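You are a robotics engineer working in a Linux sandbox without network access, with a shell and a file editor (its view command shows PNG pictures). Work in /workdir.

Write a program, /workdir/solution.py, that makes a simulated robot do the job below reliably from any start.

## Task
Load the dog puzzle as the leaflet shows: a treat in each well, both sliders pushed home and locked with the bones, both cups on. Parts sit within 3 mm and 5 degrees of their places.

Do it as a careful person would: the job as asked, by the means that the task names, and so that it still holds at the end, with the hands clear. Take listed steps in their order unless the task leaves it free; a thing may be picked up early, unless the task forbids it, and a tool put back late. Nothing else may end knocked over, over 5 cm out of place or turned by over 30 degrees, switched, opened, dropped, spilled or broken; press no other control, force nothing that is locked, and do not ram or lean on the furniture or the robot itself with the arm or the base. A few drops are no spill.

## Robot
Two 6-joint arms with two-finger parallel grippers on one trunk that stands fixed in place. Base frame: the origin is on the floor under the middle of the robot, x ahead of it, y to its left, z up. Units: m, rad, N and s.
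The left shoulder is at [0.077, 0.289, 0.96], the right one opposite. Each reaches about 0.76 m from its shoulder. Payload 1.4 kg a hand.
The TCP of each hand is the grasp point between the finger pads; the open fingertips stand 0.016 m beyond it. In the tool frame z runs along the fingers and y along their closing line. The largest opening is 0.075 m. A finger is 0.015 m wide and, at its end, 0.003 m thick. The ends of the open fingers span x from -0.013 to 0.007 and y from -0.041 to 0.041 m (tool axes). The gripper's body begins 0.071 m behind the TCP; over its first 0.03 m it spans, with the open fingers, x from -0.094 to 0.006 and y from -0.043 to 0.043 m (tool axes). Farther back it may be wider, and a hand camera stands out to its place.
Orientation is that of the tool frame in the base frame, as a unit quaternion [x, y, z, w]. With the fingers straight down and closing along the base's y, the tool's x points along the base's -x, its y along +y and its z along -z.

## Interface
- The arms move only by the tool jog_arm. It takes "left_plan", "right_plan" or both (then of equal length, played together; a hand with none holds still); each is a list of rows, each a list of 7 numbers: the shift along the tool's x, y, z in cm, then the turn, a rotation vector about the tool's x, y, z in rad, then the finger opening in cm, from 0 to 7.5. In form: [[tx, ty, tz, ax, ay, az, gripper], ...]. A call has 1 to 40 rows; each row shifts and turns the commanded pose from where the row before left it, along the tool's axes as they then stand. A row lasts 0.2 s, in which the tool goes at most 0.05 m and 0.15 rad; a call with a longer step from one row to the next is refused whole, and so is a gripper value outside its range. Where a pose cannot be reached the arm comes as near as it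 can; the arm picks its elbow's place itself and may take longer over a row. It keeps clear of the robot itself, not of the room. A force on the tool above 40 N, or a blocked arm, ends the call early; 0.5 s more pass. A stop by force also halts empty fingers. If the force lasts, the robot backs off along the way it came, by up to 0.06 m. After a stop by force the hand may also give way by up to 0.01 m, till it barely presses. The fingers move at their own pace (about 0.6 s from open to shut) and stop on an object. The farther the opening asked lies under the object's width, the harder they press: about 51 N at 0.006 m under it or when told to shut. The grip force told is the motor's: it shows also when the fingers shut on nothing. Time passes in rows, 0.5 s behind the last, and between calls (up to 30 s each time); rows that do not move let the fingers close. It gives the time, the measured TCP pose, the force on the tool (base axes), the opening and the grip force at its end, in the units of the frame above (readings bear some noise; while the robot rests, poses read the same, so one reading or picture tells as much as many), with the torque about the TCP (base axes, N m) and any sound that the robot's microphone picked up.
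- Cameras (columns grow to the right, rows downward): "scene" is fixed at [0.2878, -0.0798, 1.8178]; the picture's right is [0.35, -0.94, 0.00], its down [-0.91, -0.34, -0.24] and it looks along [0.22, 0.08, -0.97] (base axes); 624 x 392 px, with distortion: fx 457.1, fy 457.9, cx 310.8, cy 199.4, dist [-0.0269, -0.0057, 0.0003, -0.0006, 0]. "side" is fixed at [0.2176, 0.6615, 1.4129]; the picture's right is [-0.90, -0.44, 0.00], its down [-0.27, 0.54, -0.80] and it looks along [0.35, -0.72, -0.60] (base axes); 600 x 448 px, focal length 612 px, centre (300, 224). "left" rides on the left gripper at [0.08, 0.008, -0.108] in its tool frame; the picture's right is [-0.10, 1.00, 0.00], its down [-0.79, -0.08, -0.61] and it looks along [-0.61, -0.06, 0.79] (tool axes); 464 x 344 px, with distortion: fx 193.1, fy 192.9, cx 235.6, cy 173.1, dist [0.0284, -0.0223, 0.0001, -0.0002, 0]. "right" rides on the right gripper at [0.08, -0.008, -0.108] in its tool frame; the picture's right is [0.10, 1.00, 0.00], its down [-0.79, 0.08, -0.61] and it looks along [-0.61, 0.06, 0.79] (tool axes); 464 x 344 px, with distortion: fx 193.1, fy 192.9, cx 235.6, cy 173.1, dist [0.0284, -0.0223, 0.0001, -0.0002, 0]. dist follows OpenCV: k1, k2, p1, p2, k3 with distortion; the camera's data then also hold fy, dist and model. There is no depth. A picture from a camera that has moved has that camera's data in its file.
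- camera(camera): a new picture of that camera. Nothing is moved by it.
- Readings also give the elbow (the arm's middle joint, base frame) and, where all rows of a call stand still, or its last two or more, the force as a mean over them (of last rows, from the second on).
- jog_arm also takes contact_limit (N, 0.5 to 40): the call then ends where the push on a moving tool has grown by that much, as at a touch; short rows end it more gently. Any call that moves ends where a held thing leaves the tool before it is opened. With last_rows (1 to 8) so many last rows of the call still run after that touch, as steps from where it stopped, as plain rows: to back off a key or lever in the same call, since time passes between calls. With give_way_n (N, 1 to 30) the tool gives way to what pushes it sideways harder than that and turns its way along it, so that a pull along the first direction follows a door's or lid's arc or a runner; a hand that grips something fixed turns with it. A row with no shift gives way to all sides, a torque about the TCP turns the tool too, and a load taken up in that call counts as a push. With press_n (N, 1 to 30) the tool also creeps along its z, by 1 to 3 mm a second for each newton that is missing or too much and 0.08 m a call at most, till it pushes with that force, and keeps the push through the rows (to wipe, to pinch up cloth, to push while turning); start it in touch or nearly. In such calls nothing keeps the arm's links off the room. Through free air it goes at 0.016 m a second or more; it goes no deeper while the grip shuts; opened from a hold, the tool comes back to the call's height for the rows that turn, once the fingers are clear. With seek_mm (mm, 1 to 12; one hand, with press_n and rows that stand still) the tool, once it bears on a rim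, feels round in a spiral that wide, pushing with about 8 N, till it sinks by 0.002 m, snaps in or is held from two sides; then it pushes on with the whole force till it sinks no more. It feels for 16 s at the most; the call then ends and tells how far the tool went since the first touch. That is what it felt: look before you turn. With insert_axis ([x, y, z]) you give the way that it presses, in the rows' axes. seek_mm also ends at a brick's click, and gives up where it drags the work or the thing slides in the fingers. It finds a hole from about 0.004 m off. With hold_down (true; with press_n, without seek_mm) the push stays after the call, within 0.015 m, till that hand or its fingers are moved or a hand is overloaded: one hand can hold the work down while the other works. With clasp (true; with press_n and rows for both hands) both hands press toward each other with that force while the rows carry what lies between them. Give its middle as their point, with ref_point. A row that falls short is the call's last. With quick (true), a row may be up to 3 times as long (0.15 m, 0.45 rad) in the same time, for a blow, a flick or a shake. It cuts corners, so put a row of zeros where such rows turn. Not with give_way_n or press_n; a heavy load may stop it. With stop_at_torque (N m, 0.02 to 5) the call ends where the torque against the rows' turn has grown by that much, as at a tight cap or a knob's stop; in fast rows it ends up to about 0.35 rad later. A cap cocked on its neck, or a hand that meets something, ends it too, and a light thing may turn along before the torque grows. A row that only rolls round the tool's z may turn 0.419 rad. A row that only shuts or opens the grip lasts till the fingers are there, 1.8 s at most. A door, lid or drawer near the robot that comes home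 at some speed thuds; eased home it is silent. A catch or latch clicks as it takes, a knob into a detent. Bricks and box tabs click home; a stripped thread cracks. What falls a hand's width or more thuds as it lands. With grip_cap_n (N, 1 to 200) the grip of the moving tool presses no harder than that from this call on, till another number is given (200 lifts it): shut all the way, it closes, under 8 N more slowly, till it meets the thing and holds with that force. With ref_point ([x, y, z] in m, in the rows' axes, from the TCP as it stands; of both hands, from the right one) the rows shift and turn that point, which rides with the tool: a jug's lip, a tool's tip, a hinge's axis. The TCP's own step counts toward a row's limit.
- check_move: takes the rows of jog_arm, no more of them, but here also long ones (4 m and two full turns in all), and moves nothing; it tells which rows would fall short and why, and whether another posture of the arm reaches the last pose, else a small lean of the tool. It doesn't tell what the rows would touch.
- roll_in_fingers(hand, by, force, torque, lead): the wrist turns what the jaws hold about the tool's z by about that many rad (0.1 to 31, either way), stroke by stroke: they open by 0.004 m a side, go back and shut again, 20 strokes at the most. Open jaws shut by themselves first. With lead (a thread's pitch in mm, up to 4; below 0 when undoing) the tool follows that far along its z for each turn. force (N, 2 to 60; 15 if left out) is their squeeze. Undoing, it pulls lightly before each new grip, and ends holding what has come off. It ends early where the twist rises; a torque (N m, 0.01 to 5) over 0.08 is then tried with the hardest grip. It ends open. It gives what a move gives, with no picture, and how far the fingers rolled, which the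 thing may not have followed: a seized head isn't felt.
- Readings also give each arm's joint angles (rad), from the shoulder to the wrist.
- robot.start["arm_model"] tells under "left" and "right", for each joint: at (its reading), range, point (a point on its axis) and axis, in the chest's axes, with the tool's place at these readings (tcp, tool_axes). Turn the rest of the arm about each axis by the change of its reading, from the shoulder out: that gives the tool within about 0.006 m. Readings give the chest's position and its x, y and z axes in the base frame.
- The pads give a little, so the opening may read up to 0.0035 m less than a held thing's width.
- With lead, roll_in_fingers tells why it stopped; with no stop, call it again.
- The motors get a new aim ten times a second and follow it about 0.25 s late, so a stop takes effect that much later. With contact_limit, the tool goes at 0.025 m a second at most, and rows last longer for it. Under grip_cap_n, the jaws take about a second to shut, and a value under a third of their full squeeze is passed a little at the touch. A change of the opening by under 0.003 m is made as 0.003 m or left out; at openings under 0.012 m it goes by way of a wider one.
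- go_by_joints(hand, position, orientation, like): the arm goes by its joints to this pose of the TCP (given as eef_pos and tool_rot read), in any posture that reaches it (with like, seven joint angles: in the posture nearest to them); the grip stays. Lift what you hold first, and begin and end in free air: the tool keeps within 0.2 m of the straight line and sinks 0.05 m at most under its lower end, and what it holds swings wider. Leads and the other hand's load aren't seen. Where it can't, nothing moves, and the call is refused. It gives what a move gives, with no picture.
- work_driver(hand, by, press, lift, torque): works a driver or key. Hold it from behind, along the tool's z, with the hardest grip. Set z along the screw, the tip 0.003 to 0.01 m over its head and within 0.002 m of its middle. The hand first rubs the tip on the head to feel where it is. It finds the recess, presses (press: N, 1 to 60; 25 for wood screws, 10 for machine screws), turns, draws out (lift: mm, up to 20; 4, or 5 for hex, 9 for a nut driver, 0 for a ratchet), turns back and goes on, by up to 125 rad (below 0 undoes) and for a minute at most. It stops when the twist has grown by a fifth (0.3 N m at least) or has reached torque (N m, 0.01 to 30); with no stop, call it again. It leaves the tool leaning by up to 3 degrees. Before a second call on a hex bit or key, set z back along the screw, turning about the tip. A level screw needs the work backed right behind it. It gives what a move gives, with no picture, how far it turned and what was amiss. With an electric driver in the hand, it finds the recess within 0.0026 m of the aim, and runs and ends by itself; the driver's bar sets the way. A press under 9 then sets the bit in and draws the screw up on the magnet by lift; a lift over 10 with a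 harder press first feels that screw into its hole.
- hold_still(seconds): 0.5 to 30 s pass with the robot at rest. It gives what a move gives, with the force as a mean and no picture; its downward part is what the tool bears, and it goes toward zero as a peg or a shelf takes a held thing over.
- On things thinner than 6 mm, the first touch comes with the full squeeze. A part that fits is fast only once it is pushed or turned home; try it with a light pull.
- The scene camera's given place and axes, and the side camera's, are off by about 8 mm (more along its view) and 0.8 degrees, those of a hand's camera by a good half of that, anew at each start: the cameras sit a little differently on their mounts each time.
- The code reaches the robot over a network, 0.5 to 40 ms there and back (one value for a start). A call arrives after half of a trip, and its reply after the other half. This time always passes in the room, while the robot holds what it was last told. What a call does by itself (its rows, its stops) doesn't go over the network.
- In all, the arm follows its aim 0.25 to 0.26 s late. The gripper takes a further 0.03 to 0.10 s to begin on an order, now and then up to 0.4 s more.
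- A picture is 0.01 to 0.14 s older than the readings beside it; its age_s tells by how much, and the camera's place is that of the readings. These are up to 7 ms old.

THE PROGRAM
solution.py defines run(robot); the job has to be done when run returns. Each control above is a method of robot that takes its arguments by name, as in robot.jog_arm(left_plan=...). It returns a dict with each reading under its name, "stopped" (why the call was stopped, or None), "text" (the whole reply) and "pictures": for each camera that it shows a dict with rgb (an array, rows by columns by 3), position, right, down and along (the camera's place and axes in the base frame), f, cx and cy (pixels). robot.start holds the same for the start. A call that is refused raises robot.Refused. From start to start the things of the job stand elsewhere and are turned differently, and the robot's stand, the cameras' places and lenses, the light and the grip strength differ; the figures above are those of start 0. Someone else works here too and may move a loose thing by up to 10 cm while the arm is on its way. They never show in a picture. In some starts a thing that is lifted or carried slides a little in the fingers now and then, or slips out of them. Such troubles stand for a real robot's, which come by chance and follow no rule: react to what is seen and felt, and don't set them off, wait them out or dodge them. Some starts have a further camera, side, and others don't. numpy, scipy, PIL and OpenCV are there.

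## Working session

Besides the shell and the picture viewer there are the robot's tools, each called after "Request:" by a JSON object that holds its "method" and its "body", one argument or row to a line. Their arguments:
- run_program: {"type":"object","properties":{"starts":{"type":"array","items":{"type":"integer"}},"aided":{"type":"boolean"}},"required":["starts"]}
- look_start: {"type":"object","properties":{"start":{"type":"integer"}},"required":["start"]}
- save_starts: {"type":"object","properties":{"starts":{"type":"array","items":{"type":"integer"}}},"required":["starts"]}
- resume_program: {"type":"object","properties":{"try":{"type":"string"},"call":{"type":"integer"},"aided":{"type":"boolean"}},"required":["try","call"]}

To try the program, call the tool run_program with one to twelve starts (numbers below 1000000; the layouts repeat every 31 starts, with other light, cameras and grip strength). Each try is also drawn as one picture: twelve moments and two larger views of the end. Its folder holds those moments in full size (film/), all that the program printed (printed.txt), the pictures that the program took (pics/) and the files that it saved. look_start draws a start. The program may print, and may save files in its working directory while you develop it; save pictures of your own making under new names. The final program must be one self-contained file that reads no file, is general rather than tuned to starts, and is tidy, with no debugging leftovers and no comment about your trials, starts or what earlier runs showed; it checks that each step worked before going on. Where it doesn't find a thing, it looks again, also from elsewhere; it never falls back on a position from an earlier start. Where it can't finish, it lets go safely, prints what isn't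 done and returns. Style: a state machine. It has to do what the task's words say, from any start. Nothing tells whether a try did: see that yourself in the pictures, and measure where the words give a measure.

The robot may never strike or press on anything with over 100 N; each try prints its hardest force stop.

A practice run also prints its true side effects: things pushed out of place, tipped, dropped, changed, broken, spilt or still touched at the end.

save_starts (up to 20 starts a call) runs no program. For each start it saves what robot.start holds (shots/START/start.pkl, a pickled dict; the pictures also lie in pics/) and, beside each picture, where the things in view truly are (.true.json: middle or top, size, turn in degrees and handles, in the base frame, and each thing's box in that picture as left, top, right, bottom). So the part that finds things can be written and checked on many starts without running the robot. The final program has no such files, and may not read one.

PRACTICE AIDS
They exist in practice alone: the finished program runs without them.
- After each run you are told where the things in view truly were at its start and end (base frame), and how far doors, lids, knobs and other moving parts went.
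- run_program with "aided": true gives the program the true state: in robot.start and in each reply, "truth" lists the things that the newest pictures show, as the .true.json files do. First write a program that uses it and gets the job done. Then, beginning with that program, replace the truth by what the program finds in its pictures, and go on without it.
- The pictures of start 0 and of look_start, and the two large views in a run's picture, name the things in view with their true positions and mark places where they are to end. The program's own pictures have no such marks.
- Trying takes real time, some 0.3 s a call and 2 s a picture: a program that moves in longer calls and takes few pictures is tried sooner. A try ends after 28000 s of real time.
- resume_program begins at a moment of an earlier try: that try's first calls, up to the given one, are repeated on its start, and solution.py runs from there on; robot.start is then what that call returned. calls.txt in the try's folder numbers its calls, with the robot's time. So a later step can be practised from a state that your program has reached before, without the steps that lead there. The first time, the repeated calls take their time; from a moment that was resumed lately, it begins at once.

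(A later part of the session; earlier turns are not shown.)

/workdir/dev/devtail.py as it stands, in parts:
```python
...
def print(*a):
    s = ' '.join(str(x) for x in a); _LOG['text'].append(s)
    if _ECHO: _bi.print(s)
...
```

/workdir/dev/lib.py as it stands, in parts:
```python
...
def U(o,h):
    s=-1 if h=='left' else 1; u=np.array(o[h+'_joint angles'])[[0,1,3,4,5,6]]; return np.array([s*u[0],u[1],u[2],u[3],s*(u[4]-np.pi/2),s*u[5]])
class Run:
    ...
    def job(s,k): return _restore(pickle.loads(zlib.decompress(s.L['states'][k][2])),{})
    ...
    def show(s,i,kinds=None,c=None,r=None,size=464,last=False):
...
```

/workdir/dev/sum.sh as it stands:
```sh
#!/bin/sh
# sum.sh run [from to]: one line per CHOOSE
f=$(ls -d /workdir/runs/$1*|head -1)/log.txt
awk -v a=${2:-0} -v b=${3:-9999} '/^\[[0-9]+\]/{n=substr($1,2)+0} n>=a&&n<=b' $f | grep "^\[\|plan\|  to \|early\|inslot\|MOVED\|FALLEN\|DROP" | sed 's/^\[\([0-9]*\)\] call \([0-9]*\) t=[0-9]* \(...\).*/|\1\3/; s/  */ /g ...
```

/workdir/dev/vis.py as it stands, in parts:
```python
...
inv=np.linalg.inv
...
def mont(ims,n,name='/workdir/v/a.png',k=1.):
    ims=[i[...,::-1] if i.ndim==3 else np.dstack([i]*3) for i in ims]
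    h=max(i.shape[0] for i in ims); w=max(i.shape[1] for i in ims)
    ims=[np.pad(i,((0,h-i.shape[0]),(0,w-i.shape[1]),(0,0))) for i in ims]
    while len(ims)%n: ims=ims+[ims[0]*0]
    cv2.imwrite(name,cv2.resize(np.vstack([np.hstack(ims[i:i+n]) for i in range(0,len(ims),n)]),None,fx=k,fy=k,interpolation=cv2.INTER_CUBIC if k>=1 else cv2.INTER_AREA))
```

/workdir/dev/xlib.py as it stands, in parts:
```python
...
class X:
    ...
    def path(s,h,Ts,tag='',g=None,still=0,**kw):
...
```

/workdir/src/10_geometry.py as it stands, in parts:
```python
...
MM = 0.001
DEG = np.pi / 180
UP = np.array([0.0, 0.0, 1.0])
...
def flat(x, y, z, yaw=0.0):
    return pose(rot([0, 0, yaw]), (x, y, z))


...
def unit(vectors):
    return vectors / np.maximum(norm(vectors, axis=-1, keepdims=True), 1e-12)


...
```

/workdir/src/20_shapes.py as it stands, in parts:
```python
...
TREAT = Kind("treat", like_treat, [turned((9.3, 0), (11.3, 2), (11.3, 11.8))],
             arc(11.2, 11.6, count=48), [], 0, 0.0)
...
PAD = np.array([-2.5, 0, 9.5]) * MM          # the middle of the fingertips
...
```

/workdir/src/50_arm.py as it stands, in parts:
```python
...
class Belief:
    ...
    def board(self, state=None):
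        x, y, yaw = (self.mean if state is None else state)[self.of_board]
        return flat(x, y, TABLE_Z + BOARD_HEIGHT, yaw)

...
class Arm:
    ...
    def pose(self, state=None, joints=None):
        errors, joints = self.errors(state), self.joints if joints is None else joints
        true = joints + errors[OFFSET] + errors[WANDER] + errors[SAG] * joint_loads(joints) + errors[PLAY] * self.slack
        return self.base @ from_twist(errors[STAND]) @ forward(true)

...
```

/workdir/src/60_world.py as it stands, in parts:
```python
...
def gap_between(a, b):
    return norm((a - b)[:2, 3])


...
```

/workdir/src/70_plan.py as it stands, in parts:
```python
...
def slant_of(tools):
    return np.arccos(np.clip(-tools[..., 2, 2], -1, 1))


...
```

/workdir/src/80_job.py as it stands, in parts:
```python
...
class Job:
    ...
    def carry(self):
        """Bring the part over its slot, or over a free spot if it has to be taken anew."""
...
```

Request:
{"method": "run_program", "body": {
  "starts": [82,81,93,74,67,89,85,78],
  "aided": true
}}

```text
start 82: the program ran to its end; ended at 636 s after 309 calls; force stops 0; side effects: none; picture: runs/021_start82/film.png
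truly, at the start (base frame, m): dog puzzle board middle [0.484, 0.184, 0.757], turned -77.0 degrees; liver treat middle [0.481, -0.052, 0.75], turned -90.0 degrees; liver treat middle [0.481, -0.104, 0.75], turned -90.0 degrees; liver treat middle [0.481, -0.156, 0.75], turned -90.0 degrees; liver treat middle [0.484, -0.235, 0.75], turned 175.0 degrees; puzzle slider middle [0.55, -0.041, 0.757], turned -120.0 degrees; puzzle cup middle [0.621, -0.07, 0.766], turned -90.0 degrees; locking bone middle [0.537, -0.13, 0.765], turned -90.0 degrees; puzzle slider middle [0.549, -0.198, 0.757], turned -90.0 degrees; puzzle cup middle [0.724, -0.202, 0.762], turned 94.0 degrees; locking bone middle [0.61, -0.13, 0.765], turned -90.0 degrees; puzzle parts tray middle [0.555, -0.13, 0.746], turned -90.0 degrees
truly, at the end (base frame, m): dog puzzle board middle [0.484, 0.184, 0.757], turned -77.0 degrees; liver treat middle [0.417, 0.259, 0.766], turned -78.0 degrees; liver treat middle [0.457, 0.088, 0.766], turned -68.0 degrees; liver treat middle [0.507, 0.304, 0.755], turned -17.0 degrees; liver treat middle [0.555, 0.084, 0.755], turned 177.0 degrees; puzzle slider middle [0.55, -0.041, 0.757], turned -120.0 degrees; puzzle cup middle [0.621, -0.07, 0.766], turned -90.0 degrees; locking bone middle [0.537, -0.13, 0.765], turned -90.0 degrees; puzzle slider middle [0.549, -0.198, 0.757], turned -90.0 degrees; puzzle cup middle [0.724, -0.202, 0.762], turned 94.0 degrees; locking bone middle [0.61, -0.13, 0.765], turned -90.0 degrees; small yellow t-shirt middle [0.612, 0.541, 0.774], its own corners (two of the hem, then the upper outer ends) [[0.612, 0.472, 0.742], [0.612, 0.529, 0.741], [0.706, 0.57, 0.741], [0.53, 0.482, 0.745]], the middle of its top edge [0.617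, 0.632, 0.741], 21% lying open; puzzle parts tray middle [0.555, -0.13, 0.746], turned -90.0 degrees
The puzzle is loaded.
END truth BAD t0 t1 t3! t2 s348/-43!z-20t0 s126/-43!z-20t0 b397/-13!z-5t0 b253/-13!z-5t0 c387/0!z-24t0 c228/0!z-24t0
END cpu 27s clock 635.9 calls 309 pics 77

start 81: the program ran to its end; ended at 559 s after 260 calls; force stops 0; side effects: none; picture: runs/021_start81/film.png
truly, at the start (base frame, m): dog puzzle board middle [0.49, 0.185, 0.757], turned -90.0 degrees; liver treat middle [0.431, -0.052, 0.75], turned -90.0 degrees; liver treat middle [0.431, -0.104, 0.75], turned -90.0 degrees; liver treat middle [0.524, -0.134, 0.75], turned -6.0 degrees; liver treat middle [0.34, -0.178, 0.746], turned -174.0 degrees; puzzle slider middle [0.499, -0.062, 0.757], turned -90.0 degrees; puzzle cup middle [0.583, -0.061, 0.766], turned -10.0 degrees; locking bone middle [0.487, -0.13, 0.765], turned -90.0 degrees; puzzle slider middle [0.499, -0.198, 0.757], turned -90.0 degrees; puzzle cup middle [0.571, -0.19, 0.766], turned -90.0 degrees; locking bone middle [0.67, -0.195, 0.761], turned 52.0 degrees; puzzle parts tray middle [0.505, -0.13, 0.746], turned -90.0 degrees
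truly, at the end (base frame, m): dog puzzle board middle [0.49, 0.185, 0.757], turned -90.0 degrees; liver treat middle [0.443, 0.273, 0.766], turned -20.0 degrees; liver treat middle [0.443, 0.097, 0.766], turned -71.0 degrees; liver treat middle [0.538, 0.072, 0.755], turned 93.0 degrees; liver treat middle [0.537, 0.297, 0.755], turned -44.0 degrees; puzzle slider middle [0.499, -0.062, 0.757], turned -90.0 degrees; puzzle cup middle [0.583, -0.061, 0.766], turned -10.0 degrees; locking bone middle [0.487, -0.13, 0.765], turned -90.0 degrees; puzzle slider middle [0.499, -0.198, 0.757], turned -90.0 degrees; puzzle cup middle [0.571, -0.19, 0.766], turned -90.0 degrees; locking bone middle [0.67, -0.195, 0.761], turned 52.0 degrees; small yellow t-shirt middle [0.562, 0.541, 0.774], its own corners (two of the hem, then the upper outer ends) [[0.562, 0.472, 0.742], [0.562, 0.529, 0.741], [0.656, 0.57, 0.741], [0.48, 0.482, 0.745]], the middle of its top edge [0.567, 0.632, 0.741], 21% lying open; puzzle parts tray middle [0.505, -0.13, 0.746], turned -90.0 degrees
The puzzle is loaded.
END truth BAD t1 t1 t1 t2 s362/0!z-20t0 s139/0!z-20t0 b392/0!z-5t0 b246/0!z-5t0 c363/0!z-24t0 c212/0!z-24t0
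END cpu 24s clock 559.0 calls 260 pics 68

start 93: the program ran to its end; ended at 549 s after 250 calls; force stops 0; side effects: none; picture: runs/021_start93/film.png
truly, at the start (base frame, m): dog puzzle board middle [0.526, 0.186, 0.757], turned -93.0 degrees; liver treat middle [0.487, -0.042, 0.75], turned 102.0 degrees; liver treat middle [0.489, -0.114, 0.75], turned 125.0 degrees; liver treat middle [0.481, -0.156, 0.75], turned -90.0 degrees; liver treat middle [0.428, -0.023, 0.746], turned 163.0 degrees; puzzle slider middle [0.549, -0.062, 0.757], turned -90.0 degrees; puzzle cup middle [0.621, -0.07, 0.766], turned -90.0 degrees; locking bone middle [0.537, -0.13, 0.765], turned -90.0 degrees; puzzle slider middle [0.549, -0.198, 0.757], turned -90.0 degrees; puzzle cup middle [0.721, -0.206, 0.762], turned -168.0 degrees; locking bone middle [0.682, -0.132, 0.761], turned -96.0 degrees; puzzle parts tray middle [0.555, -0.13, 0.746], turned -90.0 degrees
truly, at the end (base frame, m): dog puzzle board middle [0.526, 0.186, 0.757], turned -93.0 degrees; liver treat middle [0.482, 0.275, 0.766], turned 139.0 degrees; liver treat middle [0.579, 0.295, 0.755], turned -129.0 degrees; liver treat middle [0.474, 0.1, 0.766], turned -63.0 degrees; liver treat middle [0.566, 0.072, 0.755], turned 170.0 degrees; puzzle slider middle [0.549, -0.062, 0.757], turned -90.0 degrees; puzzle cup middle [0.621, -0.07, 0.766], turned -90.0 degrees; locking bone middle [0.537, -0.13, 0.765], turned -90.0 degrees; puzzle slider middle [0.549, -0.198, 0.757], turned -90.0 degrees; puzzle cup middle [0.721, -0.206, 0.762], turned -168.0 degrees; locking bone middle [0.682, -0.132, 0.761], turned -96.0 degrees; small yellow t-shirt middle [0.612, 0.541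, 0.774], its own corners (two of the hem, then the upper outer ends) [[0.612, 0.472, 0.742], [0.612, 0.529, 0.741], [0.706, 0.57, 0.741], [0.53, 0.482, 0.745]], the middle of its top edge [0.617, 0.632, 0.741], 21% lying open
grasp ended early: the treat is not between the fingers
The puzzle is loaded.
END truth BAD t1 t1 t1 t0 s359/3!z-20t0 s134/3!z-20t0 b389/3!z-5t0 b242/3!z-5t0 c373/0!z-24t0 c226/0!z-24t0
END cpu 29s clock 549.4 calls 250 pics 68

start 74: the program ran to its end; ended at 653 s after 318 calls; force stops 0; side effects: none; picture: runs/021_start74/film.png
truly, at the start (base frame, m): dog puzzle board middle [0.49, 0.185, 0.757], turned -90.0 degrees; liver treat middle [0.431, -0.052, 0.75], turned -90.0 degrees; liver treat middle [0.431, -0.104, 0.75], turned -90.0 degrees; liver treat middle [0.431, -0.156, 0.75], turned -90.0 degrees; liver treat middle [0.405, -0.224, 0.75], turned 44.0 degrees; puzzle slider middle [0.48, -0.036, 0.757], turned 95.0 degrees; puzzle cup middle [0.562, -0.067, 0.766], turned -2.0 degrees; locking bone middle [0.521, -0.131, 0.765], turned -130.0 degrees; puzzle slider middle [0.499, -0.198, 0.757], turned -90.0 degrees; puzzle cup middle [0.647, -0.153, 0.762], turned -37.0 degrees; locking bone middle [0.583, -0.195, 0.765], turned 96.0 degrees; puzzle parts tray middle [0.505, -0.13, 0.746], turned -90.0 degrees
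truly, at the end (base frame, m): dog puzzle board middle [0.49, 0.185, 0.757], turned -90.0 degrees; liver treat middle [0.441, 0.096, 0.766], turned -131.0 degrees; liver treat middle [0.443, 0.273, 0.766], turned -41.0 degrees; liver treat middle [0.537, 0.295, 0.755], turned 28.0 degrees; liver treat middle [0.538, 0.072, 0.755], turned 134.0 degrees; puzzle slider middle [0.48, -0.036, 0.757], turned 95.0 degrees; puzzle cup middle [0.562, -0.067, 0.766], turned -2.0 degrees; locking bone middle [0.521, -0.131, 0.765], turned -130.0 degrees; puzzle slider middle [0.499, -0.198, 0.757], turned -90.0 degrees; puzzle cup middle [0.647, -0.153, 0.762], turned -37.0 degrees; locking bone middle [0.583, -0.195, 0.765], turned 96.0 degrees; small yellow t-shirt middle [0.562, 0.541, 0.774], its own corners (two of the hem, then the upper outer ends) [[0.562, 0.472, 0.742], [0.562, 0.529, 0.741], [0.656, 0.57, 0.741], [0.48, 0.482, 0.745]], the middle of its top edge [0.567, 0.632, 0.741], 21% lying open; puzzle parts tray middle [0.505, -0.13, 0.746], turned -90.0 degrees
The puzzle is loaded.
END truth BAD t1 t1 t2 t2 s338/5!z-20t0 s122/5!z-20t0 b390/-40!z-5t0 b243/-40!z-5t0 c361/0!z-24t0 c203/0!z-24t0
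END cpu 36s clock 652.7 calls 318 pics 82

start 67: the program ran to its end; ended at 578 s after 296 calls; force stops 0; side effects: none; picture: runs/021_start67/film.png
truly, at the start (base frame, m): dog puzzle board middle [0.49, 0.235, 0.757], turned -90.0 degrees; liver treat middle [0.431, -0.002, 0.75], turned -90.0 degrees; liver treat middle [0.431, -0.054, 0.75], turned -90.0 degrees; liver treat middle [0.405, -0.094, 0.75], turned -57.0 degrees; liver treat middle [0.31, -0.204, 0.746], turned 22.0 degrees; puzzle slider middle [0.486, -0.008, 0.757], turned -87.0 degrees; puzzle cup middle [0.571, -0.02, 0.766], turned -90.0 degrees; locking bone middle [0.487, -0.08, 0.765], turned -90.0 degrees; puzzle slider middle [0.499, -0.148, 0.757], turned -90.0 degrees; puzzle cup middle [0.677, -0.149, 0.762], turned -178.0 degrees; locking bone middle [0.562, -0.148, 0.765], turned -135.0 degrees; puzzle parts tray middle [0.505, -0.08, 0.746], turned -90.0 degrees
truly, at the end (base frame, m): dog puzzle board middle [0.49, 0.235, 0.757], turned -90.0 degrees; liver treat middle [0.442, 0.148, 0.766], turned -70.0 degrees; liver treat middle [0.442, 0.323, 0.766], turned -61.0 degrees; liver treat middle [0.538, 0.347, 0.755], turned -58.0 degrees; liver treat middle [0.535, 0.122, 0.755], turned 132.0 degrees; puzzle slider middle [0.486, -0.008, 0.757], turned -87.0 degrees; puzzle cup middle [0.571, -0.02, 0.766], turned -90.0 degrees; locking bone middle [0.487, -0.08, 0.765], turned -90.0 degrees; puzzle slider middle [0.499, -0.148, 0.757], turned -90.0 degrees; puzzle cup middle [0.677, -0.149, 0.762], turned -178.0 degrees; locking bone middle [0.562, -0.148, 0.765], turned -135.0 degrees; small yellow t-shirt middle [0.562, 0.591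, 0.774], its own corners (two of the hem, then the upper outer ends) [[0.562, 0.522, 0.742], [0.562, 0.579, 0.741], [0.656, 0.62, 0.741], [0.48, 0.532, 0.745]], the middle of its top edge [0.567, 0.682, 0.741], 21% lying open
The puzzle is loaded.
END truth BAD t1 t0 t2 t1 s359/3!z-20t0 s139/3!z-20t0 b392/0!z-5t0 b246/0!z-5t0 c366/0!z-24t0 c211/0!z-24t0
END cpu 36s clock 578.3 calls 296 pics 80

start 89: the program ran to its end; ended at 569 s after 263 calls; force stops 0; side effects: none; picture: runs/021_start89/film.png
truly, at the start (base frame, m): dog puzzle board middle [0.49, 0.135, 0.757], turned -90.0 degrees; liver treat middle [0.412, -0.114, 0.75], turned 157.0 degrees; liver treat middle [0.431, -0.154, 0.75], turned -90.0 degrees; liver treat middle [0.431, -0.206, 0.75], turned -90.0 degrees; liver treat middle [0.405, -0.277, 0.75], turned -176.0 degrees; puzzle slider middle [0.499, -0.112, 0.757], turned -90.0 degrees; puzzle cup middle [0.571, -0.12, 0.766], turned -90.0 degrees; locking bone middle [0.487, -0.18, 0.765], turned -90.0 degrees; puzzle slider middle [0.499, -0.248, 0.757], turned -90.0 degrees; puzzle cup middle [0.571, -0.24, 0.766], turned -90.0 degrees; locking bone middle [0.56, -0.18, 0.765], turned -90.0 degrees; puzzle parts tray middle [0.505, -0.18, 0.746], turned -90.0 degrees
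truly, at the end (base frame, m): dog puzzle board middle [0.49, 0.135, 0.757], turned -90.0 degrees; liver treat middle [0.536, 0.249, 0.755], turned 157.0 degrees; liver treat middle [0.44, 0.048, 0.766], turned -10.0 degrees; liver treat middle [0.442, 0.223, 0.766], turned -20.0 degrees; liver treat middle [0.535, 0.022, 0.755], turned -106.0 degrees; puzzle slider middle [0.499, -0.112, 0.757], turned -90.0 degrees; puzzle cup middle [0.571, -0.12, 0.766], turned -90.0 degrees; locking bone middle [0.487, -0.18, 0.765], turned -90.0 degrees; puzzle slider middle [0.498, -0.248, 0.757], turned -90.0 degrees; puzzle cup middle [0.57, -0.24, 0.766], turned -90.0 degrees; locking bone middle [0.56, -0.18, 0.765], turned -90.0 degrees; small yellow t-shirt middle [0.562, 0.491, 0.774], its own corners (two of the hem, then the upper outer ends) [[0.562, 0.422, 0.742], [0.562, 0.479, 0.741], [0.656, 0.52, 0.741], [0.48, 0.432, 0.745]], the middle of its top edge [0.567, 0.582, 0.741], 21% lying open; puzzle parts tray middle [0.505, -0.18, 0.746], turned -90.0 degrees
grasp ended early: something is under the hand
The puzzle is loaded.
END truth BAD t2 t2 t0 t1 s362/0!z-20t0 s139/0!z-20t0 b389/0!z-5t0 b243/0!z-5t0 c366/0!z-24t0 c211/0!z-24t0
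END cpu 34s clock 568.7 calls 263 pics 71

start 85: the program ran to its end; ended at 449 s after 214 calls; force stops 0; side effects: none; picture: runs/021_start85/film.png
truly, at the start (base frame, m): dog puzzle board middle [0.49, 0.135, 0.757], turned -90.0 degrees; liver treat middle [0.431, -0.102, 0.75], turned -90.0 degrees; liver treat middle [0.405, -0.162, 0.75], turned 19.0 degrees; liver treat middle [0.407, -0.215, 0.75], turned -124.0 degrees; liver treat middle [0.374, -0.273, 0.746], turned -114.0 degrees; puzzle slider middle [0.492, -0.101, 0.757], turned -102.0 degrees; puzzle cup middle [0.588, -0.126, 0.766], turned -61.0 degrees; locking bone middle [0.487, -0.18, 0.765], turned -90.0 degrees; puzzle slider middle [0.499, -0.248, 0.757], turned -90.0 degrees; puzzle cup middle [0.585, -0.211, 0.766], turned 104.0 degrees; locking bone middle [0.667, -0.246, 0.761], turned -44.0 degrees; puzzle parts tray middle [0.505, -0.18, 0.746], turned -90.0 degrees
truly, at the end (base frame, m): dog puzzle board middle [0.49, 0.135, 0.757], turned -90.0 degrees; liver treat middle [0.442, 0.224, 0.766], turned -38.0 degrees; liver treat middle [0.538, 0.022, 0.755], turned 90.0 degrees; liver treat middle [0.441, 0.046, 0.766], turned -64.0 degrees; liver treat middle [0.536, 0.246, 0.755], turned -34.0 degrees; puzzle slider middle [0.492, -0.101, 0.757], turned -102.0 degrees; puzzle cup middle [0.588, -0.126, 0.766], turned -61.0 degrees; locking bone middle [0.487, -0.18, 0.765], turned -90.0 degrees; puzzle slider middle [0.499, -0.248, 0.757], turned -90.0 degrees; puzzle cup middle [0.585, -0.211, 0.766], turned 104.0 degrees; locking bone middle [0.667, -0.246, 0.761], turned -44.0 degrees; small yellow t-shirt middle [0.562, 0.491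, 0.774], its own corners (two of the hem, then the upper outer ends) [[0.562, 0.422, 0.742], [0.562, 0.479, 0.741], [0.656, 0.52, 0.741], [0.48, 0.432, 0.745]], the middle of its top edge [0.567, 0.582, 0.741], 21% lying open; puzzle parts tray middle [0.505, -0.18, 0.746], turned -90.0 degrees
The puzzle is loaded.
END truth BAD t1 t1 t1 t2 s352/-12!z-20t0 s131/-12!z-20t0 b392/0!z-5t0 b246/0!z-5t0 c378/0!z-24t0 c227/0!z-24t0
END cpu 27s clock 449.0 calls 214 pics 63

start 78: the program ran to its end; ended at 520 s after 257 calls; force stops 0; side effects: none; picture: runs/021_start78/film.png
truly, at the start (base frame, m): dog puzzle board middle [0.49, 0.235, 0.757], turned -90.0 degrees; liver treat middle [0.414, -0.017, 0.75], turned -1.0 degrees; liver treat middle [0.431, -0.054, 0.75], turned -90.0 degrees; liver treat middle [0.405, -0.107, 0.75], turned -88.0 degrees; liver treat middle [0.309, -0.166, 0.746], turned 124.0 degrees; puzzle slider middle [0.474, 0.012, 0.757], turned -151.0 degrees; puzzle cup middle [0.571, -0.02, 0.766], turned -90.0 degrees; locking bone middle [0.492, -0.067, 0.765], turned 38.0 degrees; puzzle slider middle [0.499, -0.148, 0.757], turned -90.0 degrees; puzzle cup middle [0.577, -0.119, 0.766], turned -35.0 degrees; locking bone middle [0.678, -0.136, 0.761], turned 40.0 degrees; puzzle parts tray middle [0.505, -0.08, 0.746], turned -90.0 degrees
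truly, at the end (base frame, m): dog puzzle board middle [0.49, 0.235, 0.757], turned -90.0 degrees; liver treat middle [0.442, 0.323, 0.766], turned 30.0 degrees; liver treat middle [0.442, 0.148, 0.766], turned -29.0 degrees; liver treat middle [0.537, 0.348, 0.755], turned -68.0 degrees; liver treat middle [0.538, 0.122, 0.755], turned 175.0 degrees; puzzle slider middle [0.464, -0.017, 0.757], turned -151.0 degrees; puzzle cup middle [0.571, -0.02, 0.766], turned -90.0 degrees; locking bone middle [0.492, -0.067, 0.765], turned 38.0 degrees; puzzle slider middle [0.499, -0.148, 0.757], turned -90.0 degrees; puzzle cup middle [0.577, -0.119, 0.766], turned -35.0 degrees; locking bone middle [0.678, -0.136, 0.761], turned 40.0 degrees; small yellow t-shirt middle [0.562, 0.591, 0.774], its own corners (two of the hem, then the upper outer ends) [[0.562, 0.522, 0.742], [0.562, 0.579, 0.741], [0.656, 0.62, 0.741], [0.48, 0.532, 0.745]], the middle of its top edge [0.567, 0.682, 0.741], 21% lying open
The puzzle is loaded.
END truth BAD t1 t0 t1 t2 s372/-61!z-20t0 s157/-61!z-20t0 b378/-52!z-5t0 b233/-52!z-5t0 c366/0!z-24t0 c211/0!z-24t0
END cpu 24s clock 520.4 calls 257 pics 68
```

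```bash
cd /workdir/dev && cat > h3.py <<'E'
from lib import *
np.set_printoptions(precision=1)
A=[];V=[]
for d in sorted(glob.glob('/workdir/runs/'+sys.argv[1]+'*')):
    R=Run(os.path.basename(d)); S=R.L['states']; N=[s[1] for s in S]; out=[]
    def true(k,sl):
        for i in range(S[k+1][0]-1,S[k][0]-1,-1):
            TT=R.calls[i][2].get('truth') or []; bb=next((t for t in TT if 'board' in t['name']),None)
            for t in TT:
                if bb and 'treat' in t['name']:
                    loc=carry(inv(flat(*bb['centre'][:2],.774,bb['yaw']*DEG)),t['centre'])-sl.home[:3,3]
                    if norm(loc[:2])<.012: return loc[:2]/MM
    for k in range(len(S)-2):
        if N[k]=='inspect':
            j=R.job(k+1); sl=j.slot
            if sl.kind is TREAT and sl.part is not None and (t:=true(k,sl)) is not None: V.append([*((sl.part-sl.home)[:2,3]/MM-t),sl.home[1,3]>0])
        if N[k]!='centre': continue
        j=R.job(k); j1=R.job(k+1); j2=R.job(k+2); sl=j.slot; s2=next(s for s in j2.world.slots if s.name==sl.name)
        if s2.part is None: continue
        w=unit((sl.home-sl.part)[:3,3]*(1,1,0)); h=j1.arm.side; B=j1.belief.board(); u=np.cross(UP,w)
        I=[i for i in range(S[k][0],S[k+1][0]) if R.calls[i][0]=='jog_arm']
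        g=max(i for i in I if 'grip_cap_n' in R.calls[i][1]); I=[i for i in I if i>g][1:]
        P=[carry(inv(B)@j1.arm.pose(joints=U(R.calls[i][2],h)),PAD) for i in I]
        m=(s2.part-sl.part)[:3,3]/MM; H=np.array(P)-P[0]
        A.append([gap_between(sl.home,sl.part)/MM,H[-3]@w/MM,m@w,H[-3]@u/MM,m@u,gap_between(s2.part,sl.home)/MM])
        print(os.path.basename(d)[4:],sl.name.split()[3][:2],f"need {A[-1][0]:.1f} hand",H[1:]@w/MM,f"side {H[-3]@u/MM:.1f} z{(P[0][2]-sl.home[2,3])/MM:.0f} got {m@w:.1f} {m@u:.1f} -> {A[-1][-1]:.1f} tilt {slant_of(j1.arm.pose())/DEG:.0f} rad {(B[:3,:3]@w)@unit((j1.arm.pose()-j1.arm.base)[:3,3]*(1,1,0)):.1f}")
A=np.array(A); print(len(A),A.mean(0),A.std(0),'trail',(A[:,1]-A[:,2]).mean(),(A[:,1]-A[:,2]).std())
V=np.array(V,float)
for c in (0,1): print('seen-true',V[V[:,2]==c,:2].mean(0),V[V[:,2]==c,:2].std(0))
E
python3 h3.py 021
```

```text
start67 cu need 4.1 hand [4.7 7.  8.  8.4] side 1.0 z17 got 2.0 0.1 -> 2.2 tilt 0 rad 0.2
start67 cu need 2.2 hand [2.8 4.9 3.1 2.2] side 0.9 z17 got 1.6 0.5 -> 0.7 tilt 0 rad 0.2
start67 cu need 3.2 hand [3.7 4.5 5.5 5.7] side -0.3 z17 got 2.6 0.0 -> 0.6 tilt 0 rad -0.5
start67 ch need 3.1 hand [1.3 2.4 4.8 1.6 1.4] side 1.0 z19 got 1.7 1.6 -> 2.2 tilt 21 rad -0.6
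start67 ch need 2.2 hand [-0.1  1.2  4.5  1.6  0.3] side 1.4 z19 got 0.3 0.4 -> 2.0 tilt 21 rad -1.0
start74 cu need 3.5 hand [3.8 6.1 6.5 6. ] side -2.6 z17 got 2.2 -0.4 -> 1.4 tilt 0 rad 0.4
start74 cu need 5.9 hand [6.  9.3 8.6 8.8] side -1.1 z16 got 4.9 1.9 -> 2.1 tilt 0 rad 0.8
start74 cu need 2.1 hand [3.1 5.3 5.5 6.9] side 0.0 z16 got 2.0 1.3 -> 1.4 tilt 0 rad -0.1
start74 ch need 5.1 hand [3.  8.9 5.7 6. ] side -1.8 z20 got 0.1 -0.8 -> 5.0 tilt 21 rad -1.0
start74 ch need 5.0 hand [2.1 4.5 6.5 6.9 6.9] side 0.7 z20 got 1.7 -0.3 -> 3.3 tilt 21 rad -1.0
start74 ch need 3.3 hand [0.5 3.4 5.9 4.2 3.2] side -1.1 z20 got 0.1 -0.5 -> 3.3 tilt 21 rad -1.0
start74 ch need 3.3 hand [1.9 3.4 6.2 4.3 5. ] side 0.0 z19 got 0.0 0.2 -> 3.3 tilt 21 rad -1.0
start74 ch need 3.3 hand [0.5 2.7 7.  4.  4.1] side 1.3 z20 got 0.6 -0.1 -> 2.6 tilt 21 rad -1.0
start78 cu need 3.7 hand [3.9 5.  6.6 3.7] side 1.2 z16 got 2.6 0.6 -> 1.2 tilt 0 rad 0.4
start78 cu need 3.3 hand [0.9 5.6 5.7 5.5] side 0.8 z16 got 2.8 0.3 -> 0.6 tilt 0 rad -1.0
start78 ch need 4.3 hand [6.3 7.3 8.1 8.4] side -0.6 z18 got 1.5 -0.3 -> 2.8 tilt 14 rad 0.1
start78 ch need 2.8 hand [4.2 5.4 7.5 3.8 4.6] side 0.1 z19 got 2.1 1.0 -> 1.2 tilt 21 rad 0.2
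start78 ch need 4.5 hand [3.7 6.5 7.7 5.3 5.7] side -1.7 z19 got 1.2 -1.3 -> 3.6 tilt 21 rad -0.7
start78 ch need 3.6 hand [1.  1.8 5.5 3.4 2.4] side -0.7 z20 got 1.0 -0.5 -> 2.6 tilt 21 rad -0.9
start78 ch need 2.6 hand [1.1 1.7 3.5 3.5 4.4 2.5 1.7] side -1.0 z18 got 0.8 -0.4 -> 1.9 tilt 21 rad -1.0
start81 cu need 3.1 hand [1.1 3.1 5.6 4.5 4.2] side -0.4 z16 got 2.2 0.3 -> 1.0 tilt 1 rad -1.0
start81 cu need 5.3 hand [3.1 7.5 6.1 8. ] side 3.7 z18 got 2.4 1.4 -> 3.2 tilt 21 rad -0.6
start81 cu need 3.2 hand [6.2 6.2 4.3] side 2.7 z17 got 2.1 1.9 -> 2.2 tilt 1 rad 0.2
start81 cu need 2.2 hand [1.9 4.7 5.4 4.6] side 1.0 z17 got 1.8 0.4 -> 0.6 tilt 0 rad -0.7
start81 ch need 2.2 hand [5.8 7.3 5.7] side 3.0 z19 got 2.0 2.5 -> 2.5 tilt 21 rad 0.5
start81 ch need 2.5 hand [0.5 3.6 4.7 4.  2. ] side -0.3 z19 got 1.5 1.6 -> 1.9 tilt 21 rad -0.8
start81 ch need 2.5 hand [4.7 6.2 3.6 6.9] side -1.5 z20 got 1.7 -1.8 -> 2.0 tilt 22 rad -0.0
start82 cu need 4.5 hand [2.4 4.6 7.1 6.9 7.7] side 0.1 z17 got 4.2 -0.2 -> 0.4 tilt 0 rad -1.0
start82 cu need 3.5 hand [3.7 4.6 6.7 5.3 5.1] side 3.0 z17 got 1.1 0.6 -> 2.5 tilt 21 rad -0.8
start82 cu need 2.5 hand [0.3 3.  4.  3.  2.4] side -2.2 z17 got 1.5 0.1 -> 1.0 tilt 21 rad -0.9
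start82 ch need 3.3 hand [4.4 7.1 4.  3.6] side 1.0 z18 got 2.7 2.4 -> 2.5 tilt 7 rad 0.4
start82 ch need 2.5 hand [1.1 2.3 3.2 3.6 1.9 1.6] side 1.2 z19 got 0.5 1.2 -> 2.3 tilt 14 rad -0.8
start82 ch need 2.3 hand [-0.4 -0.2  3.3  1.6 -0. ] side -0.2 z20 got -2.1 0.5 -> 4.4 tilt 21 rad -1.0
start82 ch need 4.4 hand [1.9 1.8 4.3 7.2 4.2 3.7] side -0.4 z19 got 1.7 0.7 -> 2.8 tilt 14 rad -1.0
start82 ch need 2.8 hand [0.3 0.9 2.3 4.  5.1 2.8 2.8] side 2.0 z20 got -0.8 -1.0 -> 3.7 tilt 21 rad -1.0
start82 ch need 3.0 hand [0.4 4.  1.9 2.8] side -1.4 z19 got 1.3 -0.1 -> 1.6 tilt 21 rad -0.7
start85 cu need 2.9 hand [6.  3.7 3.9] side -1.7 z17 got 2.1 0.3 -> 0.9 tilt 0 rad 0.4
start85 ch need 2.3 hand [4.5 6.8 6.9] side 1.5 z18 got 1.4 -0.9 -> 1.2 tilt 14 rad 0.8
start85 ch need 4.9 hand [2.1 4.8 8.3 5.9 6.3] side 0.1 z20 got 3.0 -0.4 -> 1.9 tilt 21 rad -1.0
start89 cu need 4.3 hand [3.7 5.4 6.5 4.8] side 0.3 z17 got 2.4 -0.2 -> 2.0 tilt 6 rad 1.0
start89 ch need 2.9 hand [4.3 4.8 5.2] side 0.3 z17 got 1.4 0.6 -> 1.6 tilt 7 rad 0.6
start89 cu need 3.4 hand [2.  5.2 4.4 3.4] side 0.2 z16 got 2.5 -0.2 -> 0.9 tilt 1 rad -0.9
start89 ch need 3.1 hand [6.5 6.5 6.2] side -2.8 z19 got 0.5 -0.9 -> 2.8 tilt 21 rad 0.1
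start89 ch need 2.8 hand [4.7 5.  6.  8.4 4.1 3.1] side -0.1 z20 got 1.3 0.5 -> 1.6 tilt 21 rad -0.3
start93 cu need 4.0 hand [4.  7.2 5.3 4.8] side -1.3 z16 got 3.8 -0.4 -> 0.4 tilt 1 rad -0.1
start93 cu need 6.7 hand [ 7.   7.9 10.3  6.7  8.4] side 0.3 z17 got 3.5 1.2 -> 3.4 tilt 7 rad -0.3
start93 cu need 3.4 hand [3.1 4.9 5.  4.7] side 2.0 z18 got 1.5 0.3 -> 1.9 tilt 7 rad -0.6
start93 ch need 3.8 hand [1.6 3.7 5.9 2.5 1. ] side 1.6 z20 got 0.3 1.2 -> 3.7 tilt 21 rad -0.7
start93 ch need 3.7 hand [1.  3.3 5.2 4.6 4.1] side -0.0 z19 got 0.3 0.2 -> 3.4 tilt 21 rad -0.9
start93 ch need 3.4 hand [1.6 4.7 6.6 3.4 2.3] side 3.7 z19 got 1.0 0.6 -> 2.5 tilt 21 rad -0.9
start93 ch need 2.5 hand [-0.   3.3  4.   2.5  1. ] side 0.6 z19 got 0.8 0.2 -> 1.7 tilt 21 rad -1.0
51 [3.4 6.  1.6 0.3 0.3 2.1] [1.  1.5 1.2 1.5 0.9 1.1] trail 4.390368994493379 1.4499958169615639
seen-true [-0.   0.1] [0.4 0.5]
seen-true [0.  0.2] [0.4 0.5]
```

```bash
cd /workdir/dev && for s in 93 89 78; do sh sum.sh 021_start$s | sed 's/|[0-9]*INS m.*//' | grep -v "^[0-9]*CHO$" | cut -c1-220; done; grep -B12 "grasp ended" ../runs/021_start93/log.txt ../runs/021_start89/log.txt | cut -d- -f2- | cut -c1-150
```

```text
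|0SUR|1CAL BOARD MOVED 13 BOARD MOVED 4 BOARD MOVED 4|2SUR
3CHO 4.2 L treat [482.4 -40] t21 y-40 w 23 |4APP 3.7 L treat [482.2 -41.] t21 y-40 w 23 |5GRA LIF CAR to L treat in cup well|8INS REL
14CHO 5.4 L treat [423.6 -21.8 740 ] t21 y-0 w 23 |15APP 6.9 L treat [423.5 -21.8 740 ] t21 y-0 w 23 |16GRA LIF CAR to [300 40] SET REL
21CHO 2.0 L treat [300.2 39.1 740 ] t7 y-50 w 23 |22APP 2.0 L treat [299.8 38.4 740 ] t7 y-50 w 23 |23GRAgrasp: the treat is not between the fingers|24REC|25SUR
26CHO 5.8 R treat [474.4 -153.6] t28 y30 w 23 |27APP 5.4 R treat [475.2 -156.5] t28 y30 w 23 |28GRA LIF CAR to R treat in cup well|31INS REL
39CHO 6.7 R treat [483.4 -114.8] t7 y-10 w 23 |40APP 6.1 R treat [483. -114.] t7 y-10 w 23 |41GRA LIF CAR to [360 0] SET REL
46CHO 3.5 L treat [360.8 0.5 740 ] t14 y-50 w 23 |47APP 2.8 L treat [359.8 1.9 740 ] t14 y-50 w 23 |48GRA LIF CAR to L treat in channel well|51INS REL
63CHO 6.1 L treat [299.5 37.6 740 ] t21 y-70 w 23 |64APP 5.5 L treat [299.7 38.7 740 ] t21 y-70 w 23 |65GRA LIF CAR to R treat in channel well|68INS REL
72CHO|73FIN

|0SUR|1CAL BOARD MOVED 6 BOARD MOVED 3 BOARD MOVED 8|2SUR
3CHO 3.6 R treat [428. -156.8] t14 y-40 w 23 |4APP 3.1 R treat [430.4 -155.3] t14 y-40 w 23 |5GRA LIF CAR to [320 0] SET REL
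10CHO 2.5 L treat [320.3 0.2 740 ] t-0 y-50 w 23 |11APP 1.9 L treat [319.4 -0.8 740 ] t-0 y-50 w 23 |12GRA LIF CAR to R treat in cup well|15INS REL
21CHO 5.2 L treat [411.4 -115.] t21 y-10 w 23 |22APP 4.2 L treat [408. -114.4] t21 y-10 w 23 |23GRA LIF CAR to L treat in channel well|26INS REL
32CHO 5.6 R treat [426.9 -206.4] t7 y10 w 23 |33APP 5.0 R treat [427.3 -205.6] t7 y10 w 23 |34GRA LIF CAR to [340 -20] SET REL
39CHO 2.5 L treat [340.5 -20.2 740 ] t-0 y-50 w 23 |40APP 1.8 L treat [340 -21.1 740 ] t-0 y-50 w 23 |41GRA LIF CAR to L treat in cup well|44INS REL
50CHO 16.1 R treat [401.6 -276.4] t28 y20 w 23 |51APP 12.8 R treat [401.4 -277.7] t28 y20 w 23 |52GRAgrasp: something is under the hand|53REC|54SUR
55CHO|56SEA
57CHO 14.2 R treat [400.4 -277.] t7 y-0 w 23 |58APP 14.1 R treat [401.5 -276.9] t7 y-0 w 23 |59GRA LIF CAR to [340 -20] SET REL
64CHO 4.3 L treat [340.5 -19.7 740 ] t21 y-50 w 23 |65APP 3.7 L treat [340.5 -19.8 740 ] t21 y-50 w 23 |66GRA LIF CAR to R treat in channel well|69INS REL
77CHO|78FIN

|0SUR|1CAL BOARD MOVED 11|2SUR
3CHO 3.2 L treat [431.2 -54.4] t14 y-40 w 23 |4APP 2.5 L treat [430.9 -53.5] t14 y-40 w 23 |5GRA LIF CAR to [340 80] SET REL
10CHO 1.8 L treat [340.6 83.8 740 ] t-0 y-40 w 23 |11APP 1.7 L treat [338.7 82.9 740 ] t-0 y-40 w 23 |12GRA LIF CAR to R treat in cup well|15INS REL
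21CHO 2.6 L treat [412.4 -16.5] t-0 y0 w 23 |22APP 2.1 L treat [412.2 -17.3] t-0 y0 w 23 |23GRA LIF CAR to L treat in cup well|26INS REL
32CHO 5.5 L treat [403.5 -107.6] t21 y-0 w 23 |33APP 4.4 L treat [403.7 -107.2] t21 y-0 w 23 |34GRA LIF CAR to [340 80] SET REL
39CHO 2.0 L treat [339.3 80.5 740 ] t7 y-40 w 23 |40APP 2.0 L treat [338.6 79.9 740 ] t7 y-40 w 23 |41GRA LIF CAR to L treat in channel well|44INS REL
52CHO 6.4 R treat [309.6 -166.4 740 ] t-0 y30 w 23 |53APP 5.4 R treat [309.8 -165.2 740 ] t-0 y30 w 23 |54GRA LIF CAR to [340 0] SET REL
59CHO 3.1 L treat [340.5 0.4 740 ] t14 y-50 w 23 |60APP 2.5 L treat [339.8 0.9 740 ] t14 y-50 w 23 |61GRA LIF CAR to R treat in channel well|64INS REL
74CHO|75FIN

[21] call 91 t=182 CHOOSE
    plan 2.0 left treat [300.2  39.1 740. ] tilt 7 yaw -50 w 23 
[22] call 91 t=182 APPROACH
    move l to [297.8  41.8 829.4] err [-0.7 -0.3 -0.8] 0.23deg F [-0.7, -0.8, 0.4] op 74.9
    pic 92 board 228 0.93 jump 0.15deg 0.5mm
    track treat [300.2  39.1] ok 58 m0.71 n1 [-0.4 -0.6 -0. ] tilt 0.0
    plan 2.0 left treat [299.8  38.4 740. ] tilt 7 yaw -50 w 23 
[23] call 93 t=185 GRASP
    grip 39.0 -> 38.9 F 0.0
    move l to [297.5  41.2 758.3] err [-0.8 -0.6  1.1] 0.23deg F [-0.2, 0.1, 0.9] op 38.9
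    pic 95 board 99 0.78 jump 0.15deg 0.5mm
    track treat [299.8  38.4] NO 55 m0.22 n12 [0. 0. 0.] tilt 0.0
../runs/021_start93/log.txt:grasp ended early: the treat is not between the fingers
-
    track treat [ 401.6 -276.4] ok 61 m0.61 n1 [-0.2 -1.3  0. ] tilt 0.0
    track slider [ 495.7 -247.5] ok 133 m0.78 n1 [ 0.1 -1.7  0. ] tilt 0.0
    track bone [ 482.7 -179.8] ok 68 m0.64 n1 [-0.3 -1.4  0. ] tilt 0.0
    plan 12.8 right treat [ 401.4 -277.7  744. ] tilt 28 yaw 20 w 23 
[52] call 175 t=364 GRASP
    grip 39.0 -> 37.7 F 0.1
    move r to [ 395.2 -280.   762.1] err [ 0.4 -1.1  5.9] 0.37deg F [-2.6, 0.3, 6.6] op 37.7
    pic 178 board 343 0.75 jump 0.06deg 0.5mm
    track treat [ 401.4 -277.7] ok 38 m0.32 n12 [-0.4  0.7 -0.2] tilt 0.0
    move r to [ 394.7 -279.3  761.8] err [ 3.4 -0.3  2.1] 0.79deg F [1.0, 0.1, 1.6] op 37.7
    move r to [ 393.7 -279.1  760.8] err [1.1 0.2 5.6] 0.38deg F [-2.5, -1.9, 8.3] op 37.7
    move r to [ 393.7 -279.3  759.8] err [-0.4 -0.1  6.5] 0.20deg F [-2.6, -1.0, 11.5] op 37.7
../runs/021_start89/log.txt:grasp ended early: something is under the hand
```

```bash
cd /workdir/dev && python3 - <<'E'
from lib import *
R=Run('021_start93'); a=[R.show(95,last=True,r=50,size=400,c=(235,175))]
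R=Run('021_start89'); print([ (i) for i in R.idx if 170<i<200]); a+= [R.show(i,last=True,r=70,size=400,c=(235,165)) for i in R.idx if 170<i<182]
R=Run('021_start78')
prev=None
for i in R.idx:
    T=[t for t in R.calls[i][2].get('truth',[]) if 'slider' in t['name'] and t['centre'][1]>-.08]
    if T and T[0]['centre']!=prev: prev=T[0]['centre']; print(i,prev,[ (k,s[1]) for k,s in enumerate(R.L['states']) if s[0]<=i][-1])
mont(a,4)
E
sed -n '/^\[54\]/,/^\[60\]/p' ../runs/021_start89/log.txt | cut -c1-200
```

```text
[171, 174, 178, 184, 186, 188, 190, 192, 196]
4 [0.474, 0.012, 0.757] (0, 'survey')
84 [0.464, -0.017, 0.757] (22, 'approach')
[54] call 183 t=380 SURVEY
    move r to [ 282.9 -435.8  955.9] err [ 1.5 -1.1  1.7] 0.53deg F [-1.9, 1.8, -1.2] op 37.7
    board [486.6 135.5] -89.9 tray [ 500.7 -179.5] s(495,-250)0.95 s(495,-114)0.93 b(556,-181)0.79 b(484,-181)0.77 c(569,-240)0.63 c(567,-123)0.63 t(402,-280)0.72
[55] call 185 t=384 CHOOSE
[56] call 185 t=384 SEARCH
    move r to [ 510.6 -235.4  874.1] err [-0.   0.1 -1.3] 0.38deg F [0.3, 0.1, -0.2] op 74.7
    pic 186 no board
    track slider [ 495.2 -249.6] ok 111 m0.66 n1 [-0.6  0.6 -0. ] tilt 0.0
    track slider [ 495.2 -113.6] ok 46 m0.91 n1 [-0.5  0.9  0. ] tilt 0.0
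    track bone [ 556.  -180.8] ok 131 m0.81 n1 [-1.3  0.  -0. ] tilt 0.0
    track bone [ 484.  -180.8] ok 116 m0.82 n1 [-1.2 -0.1 -0. ] tilt 0.0
    track cup [ 568.8 -240. ] ok 133 m0.74 n1 [-2.4 -0.4 -0. ] tilt 0.0
    track cup [ 567.2 -123.2] ok 120 m0.72 n1 [-1.3  2.3 -0. ] tilt 0.0
    track slider [ 494.6 -249. ] ok 110 m0.66 n1 [ 0. -0.  0.] tilt 0.0
    track slider [ 494.7 -112.7] ok 46 m0.91 n1 [ 0.  0. -0.] tilt 0.0
    track bone [ 554.7 -180.8] ok 132 m0.82 n1 [-0.  0.  0.] tilt 0.0
    track bone [ 482.8 -180.9] ok 117 m0.82 n1 [-0.  0. -0.] tilt 0.0
    track cup [ 566.4 -240.4] ok 131 m0.73 n1 [-0.  0.  0.] tilt 0.0
    track cup [ 565.9 -120.9] ok 120 m0.72 n1 [-0.  0. -0.] tilt 0.0
    move r to [ 530.1 -185.9  874.1] err [-0.7  0.  -3.3] 0.40deg F [1.4, -0.2, -0.9] op 74.7
    pic 188 no board
    track slider [ 494.6 -249. ] ok 115 m0.56 n1 [0.1 0.1 0. ] tilt 0.0
    track slider [ 494.7 -112.7] ok 122 m0.63 n1 [-0.1 -1.9 -0. ] tilt 0.0
    track bone [ 554.7 -180.8] ok 105 m0.74 n1 [ 0.4 -0.1  0. ] tilt 0.0
    track bone [ 482.8 -180.9] ok 110 m0.67 n1 [ 0.3 -0.2  0. ] tilt 0.0
    track cup [ 566.4 -240.4] ok 104 m0.71 n1 [-0.3 -0.7  0. ] tilt 0.0
    track cup [ 565.9 -120.9] ok 165 m0.70 n1 [ 0.6 -1.1 -0. ] tilt 0.0
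    track slider [ 494.7 -248.9] ok 113 m0.55 n1 [0. 0. 0.] tilt 0.0
    track slider [ 494.5 -114.6] ok 121 m0.62 n1 [0. 0. 0.] tilt 0.0
    track bone [ 555.1 -180.9] ok 105 m0.74 n1 [-0.  0. -0.] tilt 0.0
    track bone [ 483.2 -181.1] ok 110 m0.68 n1 [ 0. -0.  0.] tilt 0.0
    track cup [ 566.2 -241.1] ok 104 m0.71 n1 [ 0. -0. -0.] tilt 0.0
    track cup [ 566.5 -122. ] ok 166 m0.70 n1 [-0. -0. -0.] tilt 0.0
    move r to [ 530.1 -315.9  874.1] err [ 0.2 -0.3 -1.5] 0.19deg F [-2.1, 0.8, 0.1] op 74.7
    pic 190 no board
    track slider [ 494.7 -248.9] ok 143 m0.84 n1 [-0.7  0.2 -0. ] tilt 0.0
    track cup [ 566.2 -241.1] ok 172 m0.70 n1 [-0.4  0.6 -0. ] tilt 0.0
    track treat [ 402.4 -280. ] ok 55 m0.57 n1 [-2.  3.  0.] tilt 0.0
    track slider [ 493.9 -248.7] ok 142 m0.83 n1 [-0.  0. -0.] tilt 0.0
    track cup [ 565.7 -240.5] ok 172 m0.70 n1 [0. 0. 0.] tilt 0.0
[57] call 191 t=401 CHOOSE
    plan 14.2 right treat [ 400.4 -277.   744. ] tilt 7 yaw -0 w 23 
[58] call 191 t=401 APPROACH
    move r to [ 396.8 -277.   829.4] err [-0.4 -0.4 -2. ] 0.28deg F [0.7, 0.0, 0.1] op 74.7
    pic 192 board 147 0.99 jump 0.04deg 0.2mm
    track treat [ 400.4 -277. ] ok 51 m0.57 n1 [ 1.1  0.1 -0. ] tilt 0.0
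    track slider [ 493.9 -248.7] ok 119 m0.81 n1 [1.7 0.6 0. ] tilt 0.0
    plan 14.1 right treat [ 401.5 -276.9  744. ] tilt 7 yaw -0 w 23 
[59] call 193 t=410 GRASP
    grip 39.0 -> 37.7 F 0.1
    move r to [ 397.9 -276.9  762.3] err [-0.2  0.3  0.1] 0.34deg F [0.2, 0.4, 0.4] op 37.7
    pic 196 no board
    track treat [ 401.5 -276.9] ok 66 m0.64 n1 [ 0.1 -0.2 -0.2] tilt 0.0
    grip 0.0 -> 20.7 F 8.3
[60] call 199 t=420 LIFT
```

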